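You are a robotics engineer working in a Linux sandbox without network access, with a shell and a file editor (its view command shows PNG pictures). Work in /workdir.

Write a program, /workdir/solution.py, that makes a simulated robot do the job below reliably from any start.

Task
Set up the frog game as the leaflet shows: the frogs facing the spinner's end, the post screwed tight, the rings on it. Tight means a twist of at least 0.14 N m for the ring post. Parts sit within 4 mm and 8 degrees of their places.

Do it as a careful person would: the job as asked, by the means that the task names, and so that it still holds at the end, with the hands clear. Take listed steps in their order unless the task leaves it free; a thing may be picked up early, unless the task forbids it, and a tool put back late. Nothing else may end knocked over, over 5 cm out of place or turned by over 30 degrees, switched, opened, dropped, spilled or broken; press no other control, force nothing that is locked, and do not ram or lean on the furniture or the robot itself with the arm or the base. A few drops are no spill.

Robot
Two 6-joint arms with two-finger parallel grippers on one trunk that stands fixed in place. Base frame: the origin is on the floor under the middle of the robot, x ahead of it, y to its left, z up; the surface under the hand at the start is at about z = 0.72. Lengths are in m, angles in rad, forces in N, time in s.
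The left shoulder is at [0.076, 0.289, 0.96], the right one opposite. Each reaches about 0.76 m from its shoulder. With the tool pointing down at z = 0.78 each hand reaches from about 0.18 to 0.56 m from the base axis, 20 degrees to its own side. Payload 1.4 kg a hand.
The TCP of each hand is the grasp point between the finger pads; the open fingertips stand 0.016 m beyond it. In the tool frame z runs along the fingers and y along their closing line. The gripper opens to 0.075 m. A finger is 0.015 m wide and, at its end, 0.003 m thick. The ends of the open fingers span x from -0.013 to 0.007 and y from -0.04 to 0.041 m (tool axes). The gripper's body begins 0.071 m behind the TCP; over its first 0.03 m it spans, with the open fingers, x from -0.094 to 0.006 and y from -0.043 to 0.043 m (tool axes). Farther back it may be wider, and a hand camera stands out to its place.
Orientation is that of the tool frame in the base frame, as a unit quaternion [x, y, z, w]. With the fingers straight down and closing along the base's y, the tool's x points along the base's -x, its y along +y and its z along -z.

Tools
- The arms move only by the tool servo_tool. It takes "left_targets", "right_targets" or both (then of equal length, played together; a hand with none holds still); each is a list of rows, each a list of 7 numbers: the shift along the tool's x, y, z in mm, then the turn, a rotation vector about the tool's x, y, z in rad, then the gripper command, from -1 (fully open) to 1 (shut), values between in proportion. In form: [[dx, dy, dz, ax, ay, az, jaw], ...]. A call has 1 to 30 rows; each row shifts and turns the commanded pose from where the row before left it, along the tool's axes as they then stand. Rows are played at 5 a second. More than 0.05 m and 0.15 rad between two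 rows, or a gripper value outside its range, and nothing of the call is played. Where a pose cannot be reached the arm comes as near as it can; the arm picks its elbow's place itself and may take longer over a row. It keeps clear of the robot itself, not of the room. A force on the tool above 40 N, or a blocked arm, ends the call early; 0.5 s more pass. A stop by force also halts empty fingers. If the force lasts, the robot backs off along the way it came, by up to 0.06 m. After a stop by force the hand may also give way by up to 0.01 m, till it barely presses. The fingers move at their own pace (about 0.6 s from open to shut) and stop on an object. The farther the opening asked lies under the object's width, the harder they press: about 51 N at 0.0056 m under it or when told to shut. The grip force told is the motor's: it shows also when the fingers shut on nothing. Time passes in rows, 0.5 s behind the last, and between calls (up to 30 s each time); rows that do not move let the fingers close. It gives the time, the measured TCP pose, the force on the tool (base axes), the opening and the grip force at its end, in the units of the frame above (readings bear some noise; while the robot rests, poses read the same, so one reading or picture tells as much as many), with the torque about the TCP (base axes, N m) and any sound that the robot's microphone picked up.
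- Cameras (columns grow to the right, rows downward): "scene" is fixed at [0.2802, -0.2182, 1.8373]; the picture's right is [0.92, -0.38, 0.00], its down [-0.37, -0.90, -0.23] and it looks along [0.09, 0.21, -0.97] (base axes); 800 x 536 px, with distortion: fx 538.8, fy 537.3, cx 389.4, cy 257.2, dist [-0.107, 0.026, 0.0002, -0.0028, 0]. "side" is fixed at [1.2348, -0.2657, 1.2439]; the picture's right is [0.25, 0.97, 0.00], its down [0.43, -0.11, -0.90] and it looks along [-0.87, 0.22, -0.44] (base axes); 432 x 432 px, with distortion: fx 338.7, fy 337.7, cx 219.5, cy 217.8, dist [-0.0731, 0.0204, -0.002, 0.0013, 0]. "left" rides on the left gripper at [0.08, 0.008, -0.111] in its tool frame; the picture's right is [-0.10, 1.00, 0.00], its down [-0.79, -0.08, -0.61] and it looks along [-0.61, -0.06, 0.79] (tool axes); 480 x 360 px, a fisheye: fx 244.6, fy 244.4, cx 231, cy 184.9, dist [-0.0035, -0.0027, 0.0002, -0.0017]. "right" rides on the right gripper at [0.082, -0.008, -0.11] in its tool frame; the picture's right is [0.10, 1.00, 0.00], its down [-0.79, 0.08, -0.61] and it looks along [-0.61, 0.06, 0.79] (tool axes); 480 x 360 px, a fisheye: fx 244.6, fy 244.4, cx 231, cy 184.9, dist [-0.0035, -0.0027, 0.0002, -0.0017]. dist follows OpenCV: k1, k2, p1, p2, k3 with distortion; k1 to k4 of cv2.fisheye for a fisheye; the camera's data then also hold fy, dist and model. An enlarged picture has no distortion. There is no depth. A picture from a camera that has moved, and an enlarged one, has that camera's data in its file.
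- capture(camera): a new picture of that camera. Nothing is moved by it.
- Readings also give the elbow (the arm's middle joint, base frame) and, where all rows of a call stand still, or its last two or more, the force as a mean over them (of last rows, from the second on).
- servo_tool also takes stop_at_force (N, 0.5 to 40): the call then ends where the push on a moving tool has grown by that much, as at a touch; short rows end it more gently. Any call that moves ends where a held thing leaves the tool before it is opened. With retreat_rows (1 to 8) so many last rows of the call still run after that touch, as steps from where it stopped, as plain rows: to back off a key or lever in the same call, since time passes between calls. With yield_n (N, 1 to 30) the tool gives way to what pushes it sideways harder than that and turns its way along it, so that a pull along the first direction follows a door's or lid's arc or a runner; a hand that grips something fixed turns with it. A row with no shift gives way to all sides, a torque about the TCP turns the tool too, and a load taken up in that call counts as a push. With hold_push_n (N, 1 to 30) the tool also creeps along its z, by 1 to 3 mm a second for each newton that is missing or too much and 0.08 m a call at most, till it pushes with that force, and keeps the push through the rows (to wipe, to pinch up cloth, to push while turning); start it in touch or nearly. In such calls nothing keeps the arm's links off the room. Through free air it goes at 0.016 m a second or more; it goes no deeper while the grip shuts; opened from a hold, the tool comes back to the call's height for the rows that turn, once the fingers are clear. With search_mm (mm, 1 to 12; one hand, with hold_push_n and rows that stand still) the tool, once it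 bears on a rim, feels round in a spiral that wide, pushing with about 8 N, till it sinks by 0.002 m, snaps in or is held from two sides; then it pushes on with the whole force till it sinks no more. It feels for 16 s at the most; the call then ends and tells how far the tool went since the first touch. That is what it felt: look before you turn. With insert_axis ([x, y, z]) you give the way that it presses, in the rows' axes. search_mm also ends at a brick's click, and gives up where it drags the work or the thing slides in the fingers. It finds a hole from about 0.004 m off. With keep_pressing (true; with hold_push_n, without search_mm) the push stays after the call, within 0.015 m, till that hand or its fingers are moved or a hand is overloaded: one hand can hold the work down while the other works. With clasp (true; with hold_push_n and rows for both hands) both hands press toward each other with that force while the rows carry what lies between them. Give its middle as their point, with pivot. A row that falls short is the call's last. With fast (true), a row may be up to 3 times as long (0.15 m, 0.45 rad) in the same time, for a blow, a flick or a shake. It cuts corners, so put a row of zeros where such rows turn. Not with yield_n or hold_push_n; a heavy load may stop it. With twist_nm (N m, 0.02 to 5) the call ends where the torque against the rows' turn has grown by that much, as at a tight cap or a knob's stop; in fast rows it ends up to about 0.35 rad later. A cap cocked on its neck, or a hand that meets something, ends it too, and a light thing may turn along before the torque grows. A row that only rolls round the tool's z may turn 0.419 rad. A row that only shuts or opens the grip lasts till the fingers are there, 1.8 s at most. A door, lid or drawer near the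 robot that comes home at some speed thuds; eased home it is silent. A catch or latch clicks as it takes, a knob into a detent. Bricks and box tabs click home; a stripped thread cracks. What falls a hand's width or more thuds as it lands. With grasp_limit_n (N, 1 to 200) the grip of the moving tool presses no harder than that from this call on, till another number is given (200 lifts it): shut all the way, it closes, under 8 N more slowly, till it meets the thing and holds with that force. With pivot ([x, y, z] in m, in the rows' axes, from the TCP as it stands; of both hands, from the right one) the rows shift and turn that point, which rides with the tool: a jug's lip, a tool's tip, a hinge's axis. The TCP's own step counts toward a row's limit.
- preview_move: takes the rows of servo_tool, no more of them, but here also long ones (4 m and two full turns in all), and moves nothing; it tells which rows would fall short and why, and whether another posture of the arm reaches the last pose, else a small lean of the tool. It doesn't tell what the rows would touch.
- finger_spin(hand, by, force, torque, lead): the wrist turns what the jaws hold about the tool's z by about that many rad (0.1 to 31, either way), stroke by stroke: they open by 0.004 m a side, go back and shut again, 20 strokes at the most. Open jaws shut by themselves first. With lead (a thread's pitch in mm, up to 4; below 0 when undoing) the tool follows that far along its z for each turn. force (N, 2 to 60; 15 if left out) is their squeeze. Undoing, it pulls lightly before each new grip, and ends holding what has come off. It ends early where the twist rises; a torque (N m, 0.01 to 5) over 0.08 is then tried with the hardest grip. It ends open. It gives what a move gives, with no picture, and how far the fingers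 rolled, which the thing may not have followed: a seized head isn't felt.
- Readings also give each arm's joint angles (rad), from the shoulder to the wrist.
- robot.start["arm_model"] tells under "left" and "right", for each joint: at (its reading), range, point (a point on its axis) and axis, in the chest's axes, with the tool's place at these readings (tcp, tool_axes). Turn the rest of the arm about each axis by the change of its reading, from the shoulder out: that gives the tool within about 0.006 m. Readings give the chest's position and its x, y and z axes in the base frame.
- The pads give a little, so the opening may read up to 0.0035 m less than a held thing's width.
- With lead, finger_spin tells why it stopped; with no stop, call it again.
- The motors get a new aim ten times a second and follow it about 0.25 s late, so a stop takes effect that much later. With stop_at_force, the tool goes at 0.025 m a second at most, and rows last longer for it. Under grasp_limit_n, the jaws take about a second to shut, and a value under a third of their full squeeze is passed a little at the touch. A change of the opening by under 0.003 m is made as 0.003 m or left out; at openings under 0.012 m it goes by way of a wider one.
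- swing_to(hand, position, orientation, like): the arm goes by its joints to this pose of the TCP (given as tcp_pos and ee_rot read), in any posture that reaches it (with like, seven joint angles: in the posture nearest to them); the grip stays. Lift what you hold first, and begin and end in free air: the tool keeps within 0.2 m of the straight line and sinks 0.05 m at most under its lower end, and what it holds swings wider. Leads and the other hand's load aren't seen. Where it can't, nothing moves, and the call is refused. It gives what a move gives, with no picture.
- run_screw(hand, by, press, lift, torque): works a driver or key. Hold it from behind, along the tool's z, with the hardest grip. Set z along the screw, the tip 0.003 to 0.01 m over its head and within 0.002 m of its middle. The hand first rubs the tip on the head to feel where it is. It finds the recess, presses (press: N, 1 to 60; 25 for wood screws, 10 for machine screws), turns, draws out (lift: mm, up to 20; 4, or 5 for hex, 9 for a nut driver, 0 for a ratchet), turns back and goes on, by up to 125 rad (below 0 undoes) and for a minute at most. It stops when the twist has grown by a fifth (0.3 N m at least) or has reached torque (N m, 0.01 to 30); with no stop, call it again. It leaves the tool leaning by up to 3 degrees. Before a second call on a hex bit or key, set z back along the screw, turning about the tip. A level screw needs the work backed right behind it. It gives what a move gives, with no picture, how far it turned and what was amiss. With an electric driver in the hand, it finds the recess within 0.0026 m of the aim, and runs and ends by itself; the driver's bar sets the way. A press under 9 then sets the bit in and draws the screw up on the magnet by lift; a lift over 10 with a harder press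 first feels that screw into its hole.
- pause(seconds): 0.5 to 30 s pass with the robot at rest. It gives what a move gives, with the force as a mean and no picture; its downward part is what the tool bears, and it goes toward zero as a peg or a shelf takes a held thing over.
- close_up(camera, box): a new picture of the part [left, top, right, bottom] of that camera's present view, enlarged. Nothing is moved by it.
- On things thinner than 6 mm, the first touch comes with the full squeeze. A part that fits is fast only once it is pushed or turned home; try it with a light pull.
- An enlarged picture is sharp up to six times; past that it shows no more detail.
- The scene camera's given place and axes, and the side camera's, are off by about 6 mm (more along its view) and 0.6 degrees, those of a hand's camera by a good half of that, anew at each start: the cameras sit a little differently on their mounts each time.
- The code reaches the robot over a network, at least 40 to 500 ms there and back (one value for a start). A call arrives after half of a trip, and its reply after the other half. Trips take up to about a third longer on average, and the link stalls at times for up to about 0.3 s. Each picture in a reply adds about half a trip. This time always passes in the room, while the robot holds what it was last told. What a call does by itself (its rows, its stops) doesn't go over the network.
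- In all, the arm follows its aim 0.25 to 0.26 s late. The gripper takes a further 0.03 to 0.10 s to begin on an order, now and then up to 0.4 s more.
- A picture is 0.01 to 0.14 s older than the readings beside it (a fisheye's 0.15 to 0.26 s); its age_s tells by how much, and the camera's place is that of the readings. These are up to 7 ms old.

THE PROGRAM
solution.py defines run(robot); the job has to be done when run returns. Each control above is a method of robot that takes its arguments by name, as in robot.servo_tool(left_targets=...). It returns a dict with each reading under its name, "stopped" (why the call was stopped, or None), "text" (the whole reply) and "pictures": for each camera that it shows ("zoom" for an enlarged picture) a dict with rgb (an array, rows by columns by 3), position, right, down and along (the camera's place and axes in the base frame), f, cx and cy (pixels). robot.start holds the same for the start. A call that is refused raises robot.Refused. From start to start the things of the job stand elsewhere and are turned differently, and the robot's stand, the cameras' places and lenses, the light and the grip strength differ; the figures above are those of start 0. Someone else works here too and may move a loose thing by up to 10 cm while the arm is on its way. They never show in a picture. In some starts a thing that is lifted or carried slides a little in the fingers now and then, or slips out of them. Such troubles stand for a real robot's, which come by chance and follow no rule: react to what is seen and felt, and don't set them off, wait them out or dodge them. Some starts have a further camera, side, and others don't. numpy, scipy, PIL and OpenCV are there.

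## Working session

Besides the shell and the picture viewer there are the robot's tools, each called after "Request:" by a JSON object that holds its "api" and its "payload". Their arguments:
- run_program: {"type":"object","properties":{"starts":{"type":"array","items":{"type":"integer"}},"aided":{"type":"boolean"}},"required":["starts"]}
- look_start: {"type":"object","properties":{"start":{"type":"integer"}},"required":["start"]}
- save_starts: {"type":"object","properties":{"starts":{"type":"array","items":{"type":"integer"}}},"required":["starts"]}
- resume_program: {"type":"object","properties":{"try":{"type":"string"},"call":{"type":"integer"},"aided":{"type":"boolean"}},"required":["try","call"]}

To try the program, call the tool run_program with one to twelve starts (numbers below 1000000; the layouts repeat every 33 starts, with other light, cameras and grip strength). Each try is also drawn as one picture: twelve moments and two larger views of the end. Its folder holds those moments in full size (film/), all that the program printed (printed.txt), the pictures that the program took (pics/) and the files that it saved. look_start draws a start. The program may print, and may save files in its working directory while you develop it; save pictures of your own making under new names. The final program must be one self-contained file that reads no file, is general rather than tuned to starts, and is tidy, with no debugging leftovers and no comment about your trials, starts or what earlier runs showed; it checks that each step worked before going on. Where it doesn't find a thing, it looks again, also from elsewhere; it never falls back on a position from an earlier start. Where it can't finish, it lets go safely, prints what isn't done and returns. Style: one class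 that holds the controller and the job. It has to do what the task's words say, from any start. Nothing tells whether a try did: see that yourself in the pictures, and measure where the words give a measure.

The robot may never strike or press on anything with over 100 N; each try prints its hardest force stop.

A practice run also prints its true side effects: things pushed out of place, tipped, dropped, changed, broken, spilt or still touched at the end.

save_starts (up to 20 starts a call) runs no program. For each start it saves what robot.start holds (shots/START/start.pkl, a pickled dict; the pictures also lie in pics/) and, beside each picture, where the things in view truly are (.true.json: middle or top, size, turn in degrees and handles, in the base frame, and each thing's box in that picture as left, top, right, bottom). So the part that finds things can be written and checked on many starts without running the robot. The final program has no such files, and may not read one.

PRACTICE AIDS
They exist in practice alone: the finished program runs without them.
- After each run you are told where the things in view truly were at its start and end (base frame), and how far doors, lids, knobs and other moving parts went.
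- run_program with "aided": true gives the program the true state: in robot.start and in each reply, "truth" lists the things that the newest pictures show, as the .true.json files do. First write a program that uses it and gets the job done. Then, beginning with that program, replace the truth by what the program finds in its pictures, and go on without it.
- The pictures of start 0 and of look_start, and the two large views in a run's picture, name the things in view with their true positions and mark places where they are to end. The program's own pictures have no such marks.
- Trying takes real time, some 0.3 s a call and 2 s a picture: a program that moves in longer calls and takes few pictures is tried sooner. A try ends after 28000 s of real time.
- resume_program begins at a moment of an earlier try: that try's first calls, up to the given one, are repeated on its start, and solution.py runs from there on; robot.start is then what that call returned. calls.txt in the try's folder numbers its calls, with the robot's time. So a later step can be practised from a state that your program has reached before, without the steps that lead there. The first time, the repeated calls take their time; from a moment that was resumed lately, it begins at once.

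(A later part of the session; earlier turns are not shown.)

Request:
{"api": "run_program", "payload": {"starts": [58,59,60,61,62,63,64,65,66,67,68,69]}}

```text
start 58: the program ran to its end; ended at 1283 s after 593 calls; force stops 0; side effects: none; picture: runs/069_start58/film.png
truly, at the start (base frame, m): green game deck middle [0.489, 0.416, 0.76], turned -84.0 degrees; blue lane divider middle [0.517, -0.056, 0.748], turned 0.0 degrees; red side board middle [0.517, -0.132, 0.763], turned 0.0 degrees; blue lane divider middle [0.517, -0.094, 0.748], turned 0.0 degrees; red side board middle [0.516, -0.17, 0.763], turned 0.0 degrees; yellow back board middle [0.516, -0.208, 0.783], turned 0.0 degrees; game leg middle [0.336, 0.427, 0.77], turned -104.0 degrees; game leg middle [0.323, 0.377, 0.77], turned -104.0 degrees; game leg middle [0.31, 0.326, 0.77], turned -104.0 degrees; game leg middle [0.297, 0.276, 0.77], turned -104.0 degrees; large brass frog middle [0.649, 0.024, 0.749], turned 40.0 degrees; small brass frog middle [0.484, -0.36, 0.742], turned 90.0 degrees; small brass frog middle [0.285, -0.347, 0.742], turned 64.0 degrees; paddle spinner middle [0.483, -0.271, 0.73], turned 136.0 degrees; brass throwing ring middle [0.333, -0.105, 0.724], turned -137.0 degrees; brass throwing ring middle [0.369, -0.35, 0.724], turned 179.0 degrees
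truly, at the end (base frame, m): green game deck middle [0.454, 0.101, 0.823], turned -90.0 degrees; blue lane divider middle [0.454, 0.068, 0.752], turned 0.0 degrees; red side board middle [0.454, 0.204, 0.85], turned 0.0 degrees; blue lane divider middle [0.454, 0.132, 0.752], turned 0.0 degrees; red side board middle [0.453, -0.002, 0.85], turned -1.0 degrees; yellow back board middle [0.539, 0.101, 0.87], turned 90.0 degrees; game leg middle [0.538, 0.203, 0.775], turned 180.0 degrees; game leg middle [0.537, -0.003, 0.775], turned 180.0 degrees; game leg middle [0.371, -0.003, 0.775], turned 180.0 degrees; game leg middle [0.372, 0.203, 0.775], turned 90.0 degrees; large brass frog middle [0.49, 0.101, 0.842], turned -90.0 degrees; small brass frog middle [0.493, 0.041, 0.835], turned -89.0 degrees; small brass frog middle [0.494, 0.161, 0.835], turned -90.0 degrees; paddle spinner middle [0.405, 0.103, 0.832], turned 90.0 degrees; brass throwing ring middle [0.325, 0.015, 0.766], turned 83.0 degrees; brass throwing ring middle [0.326, 0.017, 0.757], turned 89.0 degrees

start 59: the program ran to its end; ended at 1063 s after 527 calls; force stops 0; side effects: none; picture: runs/069_start59/film.png
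truly, at the start (base frame, m): green game deck middle [0.506, 0.364, 0.76], turned -82.0 degrees; blue lane divider middle [0.571, -0.127, 0.748], turned 3.0 degrees; red side board middle [0.575, -0.203, 0.763], turned 3.0 degrees; blue lane divider middle [0.573, -0.165, 0.748], turned 3.0 degrees; red side board middle [0.577, -0.241, 0.763], turned 3.0 degrees; yellow back board middle [0.579, -0.279, 0.783], turned 3.0 degrees; game leg middle [0.322, 0.404, 0.77], turned -81.0 degrees; game leg middle [0.33, 0.352, 0.77], turned -81.0 degrees; game leg middle [0.339, 0.301, 0.77], turned -81.0 degrees; game leg middle [0.347, 0.25, 0.77], turned -81.0 degrees; large brass frog middle [0.407, -0.134, 0.749], turned -123.0 degrees; small brass frog middle [0.425, -0.328, 0.742], turned -51.0 degrees; small brass frog middle [0.356, -0.27, 0.742], turned 11.0 degrees; paddle spinner middle [0.368, -0.397, 0.73], turned -48.0 degrees; brass throwing ring middle [0.298, -0.13, 0.724], turned -42.0 degrees; brass throwing ring middle [0.309, -0.211, 0.724], turned -88.0 degrees
truly, at the end (base frame, m): green game deck middle [0.453, 0.05, 0.823], turned -90.0 degrees; blue lane divider middle [0.454, 0.018, 0.752], turned 0.0 degrees; red side board middle [0.452, -0.053, 0.85], turned -1.0 degrees; blue lane divider middle [0.454, 0.082, 0.752], turned 0.0 degrees; red side board middle [0.454, 0.153, 0.85], turned 0.0 degrees; yellow back board middle [0.539, 0.049, 0.87], turned 90.0 degrees; game leg middle [0.371, -0.052, 0.775], turned 90.0 degrees; game leg middle [0.372, 0.154, 0.775], turned 90.0 degrees; game leg middle [0.537, -0.053, 0.775], turned 0.0 degrees; game leg middle [0.538, 0.153, 0.775], turned 0.0 degrees; large brass frog middle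 [0.49, 0.05, 0.842], turned -90.0 degrees; small brass frog middle [0.493, 0.109, 0.835], turned -91.0 degrees; small brass frog middle [0.493, -0.011, 0.835], turned -90.0 degrees; paddle spinner middle [0.406, 0.05, 0.832], turned -91.0 degrees; brass throwing ring middle [0.326, -0.033, 0.757], turned -16.0 degrees; brass throwing ring middle [0.325, -0.034, 0.748], turned -27.0 degrees

start 60: the program ran to its end; ended at 1066 s after 557 calls; force stops 0; side effects: none; picture: runs/069_start60/film.png
truly, at the start (base frame, m): green game deck middle [0.504, 0.518, 0.76], turned -95.0 degrees; blue lane divider middle [0.564, 0.047, 0.748], turned 1.0 degrees; red side board middle [0.566, -0.029, 0.763], turned 1.0 degrees; blue lane divider middle [0.565, 0.009, 0.748], turned 1.0 degrees; red side board middle [0.566, -0.067, 0.763], turned 1.0 degrees; yellow back board middle [0.567, -0.105, 0.783], turned 1.0 degrees; game leg middle [0.34, 0.562, 0.77], turned -96.0 degrees; game leg middle [0.335, 0.51, 0.77], turned -96.0 degrees; game leg middle [0.329, 0.459, 0.77], turned -96.0 degrees; game leg middle [0.323, 0.407, 0.77], turned -96.0 degrees; large brass frog middle [0.393, -0.021, 0.749], turned -144.0 degrees; small brass frog middle [0.425, -0.169, 0.742], turned 179.0 degrees; small brass frog middle [0.341, -0.204, 0.742], turned 147.0 degrees; paddle spinner middle [0.609, 0.116, 0.73], turned 49.0 degrees; brass throwing ring middle [0.314, 0.033, 0.724], turned 108.0 degrees; brass throwing ring middle [0.608, -0.186, 0.724], turned -34.0 degrees
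truly, at the end (base frame, m): green game deck middle [0.454, 0.2, 0.823], turned -90.0 degrees; blue lane divider middle [0.454, 0.231, 0.752], turned 0.0 degrees; red side board middle [0.453, 0.303, 0.85], turned 0.0 degrees; blue lane divider middle [0.454, 0.168, 0.752], turned 0.0 degrees; red side board middle [0.453, 0.097, 0.85], turned 0.0 degrees; yellow back board middle [0.539, 0.2, 0.87], turned 90.0 degrees; game leg middle [0.371, 0.303, 0.775], turned -180.0 degrees; game leg middle [0.371, 0.097, 0.775], turned -180.0 degrees; game leg middle [0.537, 0.097, 0.775], turned -180.0 degrees; game leg middle [0.537, 0.303, 0.775], turned -180.0 degrees; large brass frog middle [0.49, 0.2, 0.842], turned -90.0 degrees; small brass frog middle [0.494, 0.261, 0.835], turned -90.0 degrees; small brass frog middle [0.494, 0.14, 0.835], turned -91.0 degrees; paddle spinner middle [0.405, 0.2, 0.832], turned 90.0 degrees; brass throwing ring middle [0.327, 0.114, 0.757], turned -47.0 degrees; brass throwing ring middle [0.326, 0.114, 0.775], turned -119.0 degrees

start 61: the program ran to its end; ended at 878 s after 372 calls; force stops 0; side effects: none; picture: runs/069_start61/film.png
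truly, at the start (base frame, m): green game deck middle [0.545, 0.319, 0.76], turned -93.0 degrees; blue lane divider middle [0.54, -0.192, 0.748], turned -4.0 degrees; red side board middle [0.535, -0.268, 0.763], turned -4.0 degrees; blue lane divider middle [0.537, -0.23, 0.748], turned -4.0 degrees; red side board middle [0.532, -0.306, 0.763], turned -4.0 degrees; yellow back board middle [0.529, -0.344, 0.783], turned -4.0 degrees; game leg middle [0.39, 0.335, 0.77], turned -95.0 degrees; game leg middle [0.385, 0.284, 0.77], turned -95.0 degrees; game leg middle [0.38, 0.232, 0.77], turned -95.0 degrees; game leg middle [0.376, 0.18, 0.77], turned -95.0 degrees; large brass frog middle [0.353, -0.203, 0.749], turned 90.0 degrees; small brass frog middle [0.395, -0.371, 0.742], turned -12.0 degrees; small brass frog middle [0.315, -0.117, 0.742], turned 87.0 degrees; paddle spinner middle [0.765, -0.353, 0.73], turned 137.0 degrees; brass throwing ring middle [0.36, -0.279, 0.724], turned 168.0 degrees; brass throwing ring middle [0.545, -0.411, 0.724], turned 95.0 degrees
truly, at the end (base frame, m): green game deck middle [0.545, 0.319, 0.76], turned -93.0 degrees; blue lane divider middle [0.492, -0.02, 0.752], turned -6.0 degrees; red side board middle [0.535, -0.268, 0.763], turned -4.0 degrees; blue lane divider middle [0.499, 0.044, 0.752], turned -6.0 degrees; red side board middle [0.532, -0.306, 0.763], turned -4.0 degrees; yellow back board middle [0.529, -0.344, 0.783], turned -4.0 degrees; game leg middle [0.403, -0.081, 0.775], turned -95.0 degrees; game leg middle [0.424, 0.123, 0.775], turned 84.0 degrees; game leg middle [0.568, -0.099, 0.775], turned 174.0 degrees; game leg middle [0.589, 0.106, 0.775], turned -96.0 degrees; large brass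 frog middle [0.352, -0.203, 0.749], turned 90.0 degrees; small brass frog middle [0.395, -0.371, 0.742], turned -12.0 degrees; small brass frog middle [0.315, -0.117, 0.742], turned 87.0 degrees; paddle spinner middle [0.7, -0.414, 0.73], turned 151.0 degrees; brass throwing ring middle [0.36, -0.279, 0.724], turned 168.0 degrees; brass throwing ring middle [0.545, -0.411, 0.724], turned 95.0 degrees
Stopped, as no post was found. Not done: post, deck, large frog, small frog, small frog, spinner, back board, side board, side board, ring, ring, ring, ring

start 62: the program ran to its end; ended at 1162 s after 560 calls; force stops 0; side effects: none; picture: runs/069_start62/film.png
truly, at the start (base frame, m): green game deck middle [0.562, 0.327, 0.76], turned -93.0 degrees; blue lane divider middle [0.564, -0.119, 0.748], turned -8.0 degrees; red side board middle [0.553, -0.194, 0.763], turned -8.0 degrees; blue lane divider middle [0.559, -0.157, 0.748], turned -8.0 degrees; red side board middle [0.548, -0.232, 0.763], turned -8.0 degrees; yellow back board middle [0.542, -0.269, 0.783], turned -8.0 degrees; game leg middle [0.377, 0.409, 0.77], turned -96.0 degrees; game leg middle [0.372, 0.358, 0.77], turned -96.0 degrees; game leg middle [0.367, 0.306, 0.77], turned -96.0 degrees; game leg middle [0.361, 0.254, 0.77], turned -96.0 degrees; large brass frog middle [0.393, -0.13, 0.749], turned -123.0 degrees; small brass frog middle [0.42, -0.278, 0.742], turned -99.0 degrees; small brass frog middle [0.318, -0.174, 0.742], turned 111.0 degrees; paddle spinner middle [0.351, -0.32, 0.73], turned -159.0 degrees; brass throwing ring middle [0.32, 0.054, 0.724], turned 32.0 degrees; brass throwing ring middle [0.741, -0.331, 0.724], turned 3.0 degrees
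truly, at the end (base frame, m): green game deck middle [0.49, 0.043, 0.823], turned -94.0 degrees; blue lane divider middle [0.488, 0.013, 0.752], turned -4.0 degrees; red side board middle [0.482, -0.059, 0.85], turned -4.0 degrees; blue lane divider middle [0.493, 0.076, 0.752], turned -4.0 degrees; red side board middle [0.498, 0.146, 0.85], turned -4.0 degrees; yellow back board middle [0.575, 0.038, 0.87], turned 86.0 degrees; game leg middle [0.581, 0.141, 0.775], turned -94.0 degrees; game leg middle [0.401, -0.053, 0.775], turned -94.0 degrees; game leg middle [0.416, 0.153, 0.775], turned 86.0 degrees; game leg middle [0.566, -0.065, 0.775], turned 176.0 degrees; large brass frog middle [0.525, 0.04, 0.842], turned -94.0 degrees; small brass frog middle [0.534, 0.1, 0.835], turned -95.0 degrees; small brass frog middle [0.526, -0.019, 0.835], turned -94.0 degrees; paddle spinner middle [0.441, 0.047, 0.832], turned -94.0 degrees; brass throwing ring middle [0.357, -0.03, 0.766], turned 27.0 degrees; brass throwing ring middle [0.357, -0.031, 0.775], turned 11.0 degrees

start 63: the program ran to its end; ended at 1319 s after 704 calls; force stops 0; side effects: none; picture: runs/069_start63/film.png
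truly, at the start (base frame, m): green game deck middle [0.596, 0.424, 0.76], turned -91.0 degrees; blue lane divider middle [0.653, -0.013, 0.748], turned 5.0 degrees; red side board middle [0.659, -0.088, 0.763], turned 5.0 degrees; blue lane divider middle [0.656, -0.051, 0.748], turned 5.0 degrees; red side board middle [0.663, -0.126, 0.763], turned 5.0 degrees; yellow back board middle [0.666, -0.164, 0.783], turned 5.0 degrees; game leg middle [0.382, 0.522, 0.77], turned -83.0 degrees; game leg middle [0.388, 0.47, 0.77], turned -83.0 degrees; game leg middle [0.394, 0.419, 0.77], turned -83.0 degrees; game leg middle [0.401, 0.367, 0.77], turned -83.0 degrees; large brass frog middle [0.521, -0.081, 0.749], turned -164.0 degrees; small brass frog middle [0.399, -0.287, 0.742], turned -65.0 degrees; small brass frog middle [0.568, -0.298, 0.742], turned 158.0 degrees; paddle spinner middle [0.511, -0.205, 0.73], turned 172.0 degrees; brass throwing ring middle [0.503, -0.281, 0.724], turned 67.0 degrees; brass throwing ring middle [0.393, -0.114, 0.724], turned -130.0 degrees
truly, at the end (base frame, m): green game deck middle [0.521, 0.126, 0.823], turned -91.0 degrees; blue lane divider middle [0.521, 0.158, 0.752], turned -1.0 degrees; red side board middle [0.519, 0.023, 0.85], turned -1.0 degrees; blue lane divider middle [0.52, 0.094, 0.752], turned -1.0 degrees; red side board middle [0.523, 0.229, 0.85], turned -1.0 degrees; yellow back board middle [0.606, 0.124, 0.87], turned 89.0 degrees; game leg middle [0.602, 0.021, 0.775], turned -91.0 degrees; game leg middle [0.606, 0.227, 0.775], turned -91.0 degrees; game leg middle [0.44, 0.23, 0.775], turned 89.0 degrees; game leg middle [0.436, 0.024, 0.775], turned -91.0 degrees; large brass frog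 middle [0.558, 0.126, 0.842], turned -91.0 degrees; small brass frog middle [0.563, 0.185, 0.835], turned -91.0 degrees; small brass frog middle [0.56, 0.065, 0.835], turned -91.0 degrees; paddle spinner middle [0.474, 0.126, 0.832], turned -91.0 degrees; brass throwing ring middle [0.391, 0.044, 0.766], turned -56.0 degrees; brass throwing ring middle [0.391, 0.044, 0.757], turned -105.0 degrees

start 64: the program ran to its end; ended at 1325 s after 619 calls; force stops 0; side effects: none; picture: runs/069_start64/film.png
truly, at the start (base frame, m): green game deck middle [0.538, 0.475, 0.76], turned -97.0 degrees; blue lane divider middle [0.575, -0.014, 0.748], turned 8.0 degrees; red side board middle [0.586, -0.089, 0.763], turned 8.0 degrees; blue lane divider middle [0.581, -0.051, 0.748], turned 8.0 degrees; red side board middle [0.592, -0.127, 0.763], turned 8.0 degrees; yellow back board middle [0.597, -0.164, 0.783], turned 8.0 degrees; game leg middle [0.344, 0.487, 0.77], turned -95.0 degrees; game leg middle [0.34, 0.436, 0.77], turned -95.0 degrees; game leg middle [0.335, 0.384, 0.77], turned -95.0 degrees; game leg middle [0.331, 0.332, 0.77], turned -95.0 degrees; large brass frog middle [0.498, -0.231, 0.749], turned 89.0 degrees; small brass frog middle [0.718, -0.2, 0.742], turned 172.0 degrees; small brass frog middle [0.406, -0.181, 0.742], turned -81.0 degrees; paddle spinner middle [0.596, -0.248, 0.73], turned -153.0 degrees; brass throwing ring middle [0.353, -0.109, 0.724], turned 26.0 degrees; brass throwing ring middle [0.338, -0.02, 0.724], turned 139.0 degrees
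truly, at the end (base frame, m): green game deck middle [0.482, 0.152, 0.823], turned -98.0 degrees; blue lane divider middle [0.487, 0.183, 0.752], turned -8.0 degrees; red side board middle [0.497, 0.255, 0.85], turned -8.0 degrees; blue lane divider middle [0.478, 0.12, 0.752], turned -8.0 degrees; red side board middle [0.467, 0.05, 0.85], turned -8.0 degrees; yellow back board middle [0.567, 0.141, 0.87], turned 82.0 degrees; game leg middle [0.415, 0.265, 0.775], turned 82.0 degrees; game leg middle [0.551, 0.038, 0.775], turned 172.0 degrees; game leg middle [0.579, 0.242, 0.775], turned 172.0 degrees; game leg middle [0.386, 0.061, 0.775], turned -98.0 degrees; large brass frog middle [0.518, 0.148, 0.842], turned -98.0 degrees; small brass frog middle [0.513, 0.088, 0.835], turned -97.0 degrees; small brass frog middle [0.53, 0.207, 0.835], turned -99.0 degrees; paddle spinner middle [0.434, 0.158, 0.832], turned -98.0 degrees; brass throwing ring middle [0.345, 0.086, 0.757], turned 55.0 degrees; brass throwing ring middle [0.345, 0.086, 0.766], turned 161.0 degrees

start 65: the program ran to its end; ended at 1117 s after 587 calls; force stops 0; side effects: none; picture: runs/069_start65/film.png
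truly, at the start (base frame, m): green game deck middle [0.477, 0.419, 0.76], turned -80.0 degrees; blue lane divider middle [0.535, -0.082, 0.748], turned -5.0 degrees; red side board middle [0.527, -0.158, 0.763], turned -5.0 degrees; blue lane divider middle [0.531, -0.12, 0.748], turned -5.0 degrees; red side board middle [0.524, -0.195, 0.763], turned -5.0 degrees; yellow back board middle [0.52, -0.233, 0.783], turned -5.0 degrees; game leg middle [0.301, 0.45, 0.77], turned -98.0 degrees; game leg middle [0.294, 0.399, 0.77], turned -98.0 degrees; game leg middle [0.287, 0.347, 0.77], turned -98.0 degrees; game leg middle [0.28, 0.296, 0.77], turned -98.0 degrees; large brass frog middle [0.62, 0.071, 0.749], turned 168.0 degrees; small brass frog middle [0.292, -0.068, 0.742], turned 5.0 degrees; small brass frog middle [0.511, -0.347, 0.742], turned -27.0 degrees; paddle spinner middle [0.367, -0.163, 0.73], turned -19.0 degrees; brass throwing ring middle [0.3, -0.204, 0.724], turned -141.0 degrees; brass throwing ring middle [0.731, -0.091, 0.724], turned 8.0 degrees
truly, at the end (base frame, m): green game deck middle [0.454, 0.1, 0.823], turned -90.0 degrees; blue lane divider middle [0.454, 0.067, 0.752], turned 0.0 degrees; red side board middle [0.454, 0.203, 0.85], turned 0.0 degrees; blue lane divider middle [0.454, 0.132, 0.752], turned 0.0 degrees; red side board middle [0.454, -0.003, 0.85], turned 0.0 degrees; yellow back board middle [0.539, 0.1, 0.87], turned 90.0 degrees; game leg middle [0.538, 0.203, 0.775], turned 180.0 degrees; game leg middle [0.371, -0.003, 0.775], turned 180.0 degrees; game leg middle [0.538, -0.003, 0.775], turned 180.0 degrees; game leg middle [0.372, 0.203, 0.775], turned 180.0 degrees; large brass frog middle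 [0.49, 0.1, 0.842], turned -90.0 degrees; small brass frog middle [0.494, 0.16, 0.835], turned -90.0 degrees; small brass frog middle [0.495, 0.04, 0.835], turned -90.0 degrees; paddle spinner middle [0.407, 0.098, 0.832], turned -90.0 degrees; brass throwing ring middle [0.327, 0.016, 0.757], turned -91.0 degrees; brass throwing ring middle [0.328, 0.015, 0.775], turned 53.0 degrees

start 66: the program ran to its end; ended at 1323 s after 605 calls; force stops 0; side effects: none; picture: runs/069_start66/film.png
truly, at the start (base frame, m): green game deck middle [0.474, 0.294, 0.76], turned -96.0 degrees; blue lane divider middle [0.555, -0.171, 0.748], turned -13.0 degrees; red side board middle [0.538, -0.245, 0.763], turned -13.0 degrees; blue lane divider middle [0.546, -0.208, 0.748], turned -13.0 degrees; red side board middle [0.529, -0.282, 0.763], turned -13.0 degrees; yellow back board middle [0.521, -0.319, 0.783], turned -13.0 degrees; game leg middle [0.284, 0.327, 0.77], turned -82.0 degrees; game leg middle [0.291, 0.275, 0.77], turned -82.0 degrees; game leg middle [0.298, 0.224, 0.77], turned -82.0 degrees; game leg middle [0.305, 0.172, 0.77], turned -82.0 degrees; large brass frog middle [0.628, -0.41, 0.749], turned 162.0 degrees; small brass frog middle [0.416, -0.392, 0.742], turned 47.0 degrees; small brass frog middle [0.408, -0.178, 0.742], turned -52.0 degrees; paddle spinner middle [0.341, -0.357, 0.73], turned -96.0 degrees; brass throwing ring middle [0.332, -0.254, 0.724], turned -20.0 degrees; brass throwing ring middle [0.554, -0.459, 0.724], turned -103.0 degrees
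truly, at the end (base frame, m): green game deck middle [0.453, -0.002, 0.823], turned -90.0 degrees; blue lane divider middle [0.454, -0.033, 0.752], turned 0.0 degrees; red side board middle [0.453, -0.105, 0.85], turned 0.0 degrees; blue lane divider middle [0.454, 0.031, 0.752], turned 0.0 degrees; red side board middle [0.453, 0.101, 0.85], turned 0.0 degrees; yellow back board middle [0.539, -0.002, 0.87], turned 90.0 degrees; game leg middle [0.371, 0.102, 0.775], turned 180.0 degrees; game leg middle [0.371, -0.104, 0.775], turned -90.0 degrees; game leg middle [0.537, -0.104, 0.775], turned 180.0 degrees; game leg middle [0.537, 0.102, 0.775], turned 0.0 degrees; large brass frog middle [0.49, -0.002, 0.842], turned -90.0 degrees; small brass frog middle [0.493, -0.062, 0.835], turned -91.0 degrees; small brass frog middle [0.493, 0.058, 0.835], turned -90.0 degrees; paddle spinner middle [0.406, -0.003, 0.832], turned -90.0 degrees; brass throwing ring middle [0.327, -0.086, 0.757], turned -154.0 degrees; brass throwing ring middle [0.326, -0.086, 0.775], turned 148.0 degrees

start 67: the program ran to its end; ended at 1162 s after 614 calls; force stops 0; side effects: none; picture: runs/069_start67/film.png
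truly, at the start (base frame, m): green game deck middle [0.506, 0.348, 0.76], turned -82.0 degrees; blue lane divider middle [0.601, -0.109, 0.748], turned -5.0 degrees; red side board middle [0.595, -0.185, 0.763], turned -5.0 degrees; blue lane divider middle [0.598, -0.147, 0.748], turned -5.0 degrees; red side board middle [0.591, -0.223, 0.763], turned -5.0 degrees; yellow back board middle [0.588, -0.261, 0.783], turned -5.0 degrees; game leg middle [0.283, 0.402, 0.77], turned -92.0 degrees; game leg middle [0.282, 0.35, 0.77], turned -92.0 degrees; game leg middle [0.28, 0.298, 0.77], turned -92.0 degrees; game leg middle [0.279, 0.246, 0.77], turned -92.0 degrees; large brass frog middle [0.308, -0.32, 0.749], turned -48.0 degrees; small brass frog middle [0.353, -0.15, 0.742], turned 170.0 degrees; small brass frog middle [0.291, -0.396, 0.742], turned 120.0 degrees; paddle spinner middle [0.404, -0.356, 0.73], turned -172.0 degrees; brass throwing ring middle [0.449, -0.219, 0.724], turned -43.0 degrees; brass throwing ring middle [0.498, -0.402, 0.724], turned -103.0 degrees
truly, at the end (base frame, m): green game deck middle [0.454, 0.05, 0.823], turned -90.0 degrees; blue lane divider middle [0.454, 0.018, 0.752], turned -1.0 degrees; red side board middle [0.455, -0.053, 0.85], turned 0.0 degrees; blue lane divider middle [0.454, 0.082, 0.752], turned 0.0 degrees; red side board middle [0.455, 0.153, 0.85], turned 0.0 degrees; yellow back board middle [0.539, 0.051, 0.87], turned 90.0 degrees; game leg middle [0.538, 0.153, 0.775], turned -90.0 degrees; game leg middle [0.37, -0.053, 0.775], turned 90.0 degrees; game leg middle [0.371, 0.154, 0.775], turned 179.0 degrees; game leg middle [0.537, -0.053, 0.775], turned 180.0 degrees; large brass frog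 middle [0.491, 0.051, 0.842], turned -90.0 degrees; small brass frog middle [0.495, 0.11, 0.835], turned -90.0 degrees; small brass frog middle [0.495, -0.01, 0.835], turned -90.0 degrees; paddle spinner middle [0.407, 0.051, 0.832], turned -90.0 degrees; brass throwing ring middle [0.326, -0.034, 0.757], turned 5.0 degrees; brass throwing ring middle [0.326, -0.034, 0.766], turned -47.0 degrees

start 68: the program ran to its end; ended at 1116 s after 576 calls; force stops 0; side effects: none; picture: runs/069_start68/film.png
truly, at the start (base frame, m): green game deck middle [0.556, 0.415, 0.76], turned -95.0 degrees; blue lane divider middle [0.637, -0.052, 0.748], turned 1.0 degrees; red side board middle [0.639, -0.128, 0.763], turned 1.0 degrees; blue lane divider middle [0.638, -0.09, 0.748], turned 1.0 degrees; red side board middle [0.639, -0.166, 0.763], turned 1.0 degrees; yellow back board middle [0.64, -0.204, 0.783], turned 1.0 degrees; game leg middle [0.393, 0.411, 0.77], turned -105.0 degrees; game leg middle [0.379, 0.361, 0.77], turned -105.0 degrees; game leg middle [0.366, 0.311, 0.77], turned -105.0 degrees; game leg middle [0.352, 0.26, 0.77], turned -105.0 degrees; large brass frog middle [0.506, -0.147, 0.749], turned -78.0 degrees; small brass frog middle [0.32, 0.114, 0.742], turned 3.0 degrees; small brass frog middle [0.586, -0.335, 0.742], turned -114.0 degrees; paddle spinner middle [0.415, -0.1, 0.73], turned -135.0 degrees; brass throwing ring middle [0.473, -0.321, 0.724], turned -88.0 degrees; brass throwing ring middle [0.393, -0.247, 0.724], turned 172.0 degrees
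truly, at the end (base frame, m): green game deck middle [0.47, 0.086, 0.823], turned -86.0 degrees; blue lane divider middle [0.472, 0.055, 0.752], turned 4.0 degrees; red side board middle [0.475, -0.017, 0.85], turned 4.0 degrees; blue lane divider middle [0.468, 0.119, 0.752], turned 4.0 degrees; red side board middle [0.462, 0.189, 0.85], turned 4.0 degrees; yellow back board middle [0.555, 0.091, 0.87], turned 94.0 degrees; game leg middle [0.381, 0.184, 0.775], turned 93.0 degrees; game leg middle [0.56, -0.011, 0.775], turned -176.0 degrees; game leg middle [0.547, 0.195, 0.775], turned -87.0 degrees; game leg middle [0.394, -0.021, 0.775], turned -176.0 degrees; large brass frog middle [0.505, 0.088, 0.842], turned -87.0 degrees; small brass frog middle [0.506, 0.148, 0.835], turned -86.0 degrees; small brass frog middle [0.514, 0.029, 0.835], turned -87.0 degrees; paddle spinner middle [0.421, 0.083, 0.832], turned -86.0 degrees; brass throwing ring middle [0.348, -0.006, 0.775], turned -30.0 degrees; brass throwing ring middle [0.348, -0.007, 0.766], turned 42.0 degrees

start 69: the program ran to its end; ended at 611 s after 317 calls; force stops 0; side effects: none; picture: runs/069_start69/film.png
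truly, at the start (base frame, m): green game deck middle [0.452, 0.384, 0.76], turned -99.0 degrees; blue lane divider middle [0.487, -0.08, 0.748], turned 4.0 degrees; red side board middle [0.492, -0.155, 0.763], turned 4.0 degrees; blue lane divider middle [0.489, -0.117, 0.748], turned 4.0 degrees; red side board middle [0.495, -0.193, 0.763], turned 4.0 degrees; yellow back board middle [0.498, -0.231, 0.783], turned 4.0 degrees; game leg middle [0.266, 0.443, 0.77], turned -98.0 degrees; game leg middle [0.259, 0.392, 0.77], turned -98.0 degrees; game leg middle [0.252, 0.34, 0.77], turned -98.0 degrees; game leg middle [0.244, 0.289, 0.77], turned -98.0 degrees; large brass frog middle [0.477, -0.378, 0.749], turned -111.0 degrees; small brass frog middle [0.216, -0.114, 0.742], turned 173.0 degrees; small brass frog middle [0.306, -0.124, 0.742], turned 2.0 degrees; paddle spinner middle [0.373, -0.371, 0.73], turned -75.0 degrees; brass throwing ring middle [0.207, 0.018, 0.724], turned -178.0 degrees; brass throwing ring middle [0.43, -0.289, 0.724], turned 41.0 degrees
truly, at the end (base frame, m): green game deck middle [0.452, 0.384, 0.76], turned -99.0 degrees; blue lane divider middle [0.404, 0.068, 0.752], turned 0.0 degrees; red side board middle [0.492, -0.155, 0.763], turned 4.0 degrees; blue lane divider middle [0.404, 0.132, 0.752], turned 0.0 degrees; red side board middle [0.495, -0.193, 0.763], turned 4.0 degrees; yellow back board middle [0.498, -0.231, 0.783], turned 4.0 degrees; game leg middle [0.487, -0.003, 0.775], turned -180.0 degrees; game leg middle [0.321, -0.002, 0.775], turned -90.0 degrees; game leg middle [0.322, 0.204, 0.775], turned 180.0 degrees; game leg middle [0.488, 0.203, 0.775], turned 0.0 degrees; large brass frog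 middle [0.477, -0.378, 0.749], turned -111.0 degrees; small brass frog middle [0.216, -0.114, 0.742], turned 173.0 degrees; small brass frog middle [0.306, -0.124, 0.742], turned 2.0 degrees; paddle spinner middle [0.373, -0.371, 0.73], turned -75.0 degrees; brass throwing ring middle [0.207, 0.018, 0.724], turned -178.0 degrees; brass throwing ring middle [0.43, -0.289, 0.724], turned 41.0 degrees
Stopped, as the post could not be taken on its stud. Not done: post, deck, large frog, small frog, small frog, spinner, back board, side board, side board, ring, ring, ring, ring
```

```bash
cd /workdir; ls runs/069_start69 runs/069_start69/pics | head -14; ls runs/069_start69/pics | tail -24 | tr '\n' ' '; cut -c1-150 runs/069_start69/calls.txt | awk 'NR>185' | awk '{printf "%s; ", substr($0,1,60)}' | cut -c1-7000
```

```text
runs/069_start69:
calls.txt
film
film.png
pics
printed.txt
solution.py

runs/069_start69/pics:
000_left.json
000_left.png
000_right.json
000_right.png
000_scene.json
218_zoom.json 218_zoom.png 226_zoom.json 226_zoom.png 232_zoom.json 232_zoom.png 239_zoom.json 239_zoom.png 246_zoom.json 246_zoom.png 314_zoom.json 314_zoom.png 317_zoom.json 317_zoom.png 329_zoom.json 329_zoom.png 332_zoom.json 332_zoom.png 344_zoom.json 344_zoom.png 347_zoom.json 347_zoom.png 359_zoom.json 359_zoom.png 186 348.0 s servo_tool; 187 349.6 s servo_tool; 188 373.7 s servo_tool; 189 374.5 s servo_tool; 190 374.5 s close_up; 191 375.9 s servo_tool; 192 377.5 s servo_tool; 193 378.5 s servo_tool; 194 380.9 s servo_tool; 195 388.6 s servo_tool; 196 388.6 s close_up; 197 390.1 s servo_tool; 198 391.4 s servo_tool; 199 392.6 s servo_tool; 200 394.2 s servo_tool; 201 399.9 s servo_tool; 202 400.0 s close_up; 203 401.3 s servo_tool; 204 402.9 s servo_tool; 205 403.9 s servo_tool; 206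 404.8 s servo_tool; 207 407.2 s servo_tool; 208 409.7 s servo_tool; 209 409.8 s close_up; 210 411.2 s servo_tool; 211 413.2 s servo_tool; 212 414.4 s servo_tool; 213 417.1 s servo_tool; 214 418.1 s servo_tool; 215 421.1 s servo_tool; 216 422.0 s servo_tool; 217 425.2 s servo_tool; 218 426.2 s servo_tool; 219 429.1 s servo_tool; 220 430.4 s servo_tool; 221 433.3 s servo_tool; 222 434.3 s servo_tool; 223 437.3 s servo_tool; 224 438.2 s servo_tool; 225 441.4 s servo_tool; 226 442.4 s servo_tool; 227 445.4 s servo_tool; 228 446.3 s servo_tool; 229 449.5 s servo_tool; 230 450.5 s servo_tool; 231 453.4 s servo_tool; 232 454.4 s servo_tool; 233 457.6 s servo_tool; 234 458.5 s servo_tool; 235 461.5 s servo_tool; 236 462.5 s servo_tool; 237 465.6 s servo_tool; 238 466.4 s servo_tool; 239 469.4 s servo_tool; 240 470.4 s servo_tool; 241 473.3 s servo_tool; 242 474.3 s servo_tool; 243 477.3 s servo_tool; 244 478.2 s servo_tool; 245 481.4 s servo_tool; 246 482.4 s servo_tool; 247 485.3 s servo_tool; 248 486.3 s servo_tool; 249 489.5 s servo_tool; 250 490.4 s servo_tool; 251 493.4 s servo_tool; 252 494.4 s servo_tool; 253 497.6 s servo_tool; 254 498.5 s servo_tool; 255 501.5 s servo_tool; 256 502.5 s servo_tool; 257 505.6 s servo_tool; 258 506.6 s servo_tool; 259 509.6 s servo_tool; 260 510.5 s servo_tool; 261 513.7 s servo_tool; 262 514.7 s servo_tool; 263 517.7 s servo_tool; 264 518.6 s servo_tool; 265 521.6 s servo_tool; 266 522.5 s servo_tool; 267 525.5 s servo_tool; 268 526.5 s servo_tool; 269 529.6 s servo_tool; 270 530.7 s servo_tool; 271 532.3 s servo_tool; 272 532.4 s close_up; 273 534.2 s pause; 274 538.1 s servo_tool; 275 538.2 s close_up; 276 539.3 s servo_tool; 277 540.9 s servo_tool; 278 541.9 s servo_tool; 279 544.5 s servo_tool; 280 545.4 s servo_tool; 281 548.6 s servo_tool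; 282 549.6 s servo_tool; 283 552.9 s servo_tool; 284 554.0 s servo_tool; 285 555.6 s servo_tool; 286 555.6 s close_up; 287 557.5 s pause; 288 561.4 s servo_tool; 289 561.5 s close_up; 290 562.6 s servo_tool; 291 564.2 s servo_tool; 292 565.2 s servo_tool; 293 567.8 s servo_tool; 294 568.9 s servo_tool; 295 571.8 s servo_tool; 296 572.8 s servo_tool; 297 576.0 s servo_tool; 298 577.1 s servo_tool; 299 578.7 s servo_tool; 300 578.8 s close_up; 301 580.6 s pause; 302 585.1 s servo_tool; 303 585.2 s close_up; 304 586.5 s servo_tool; 305 588.1 s servo_tool; 306 589.1 s servo_tool; 307 590.0 s servo_tool; 308 593.0 s servo_tool; 309 594.0 s servo_tool; 310 596.9 s servo_tool; 311 597.9 s servo_tool; 312 601.2 s servo_tool; 313 602.4 s servo_tool; 314 603.9 s servo_tool; 315 604.0 s close_up; 316 605.8 s pause; 317 611.0 s servo_tool; 
```

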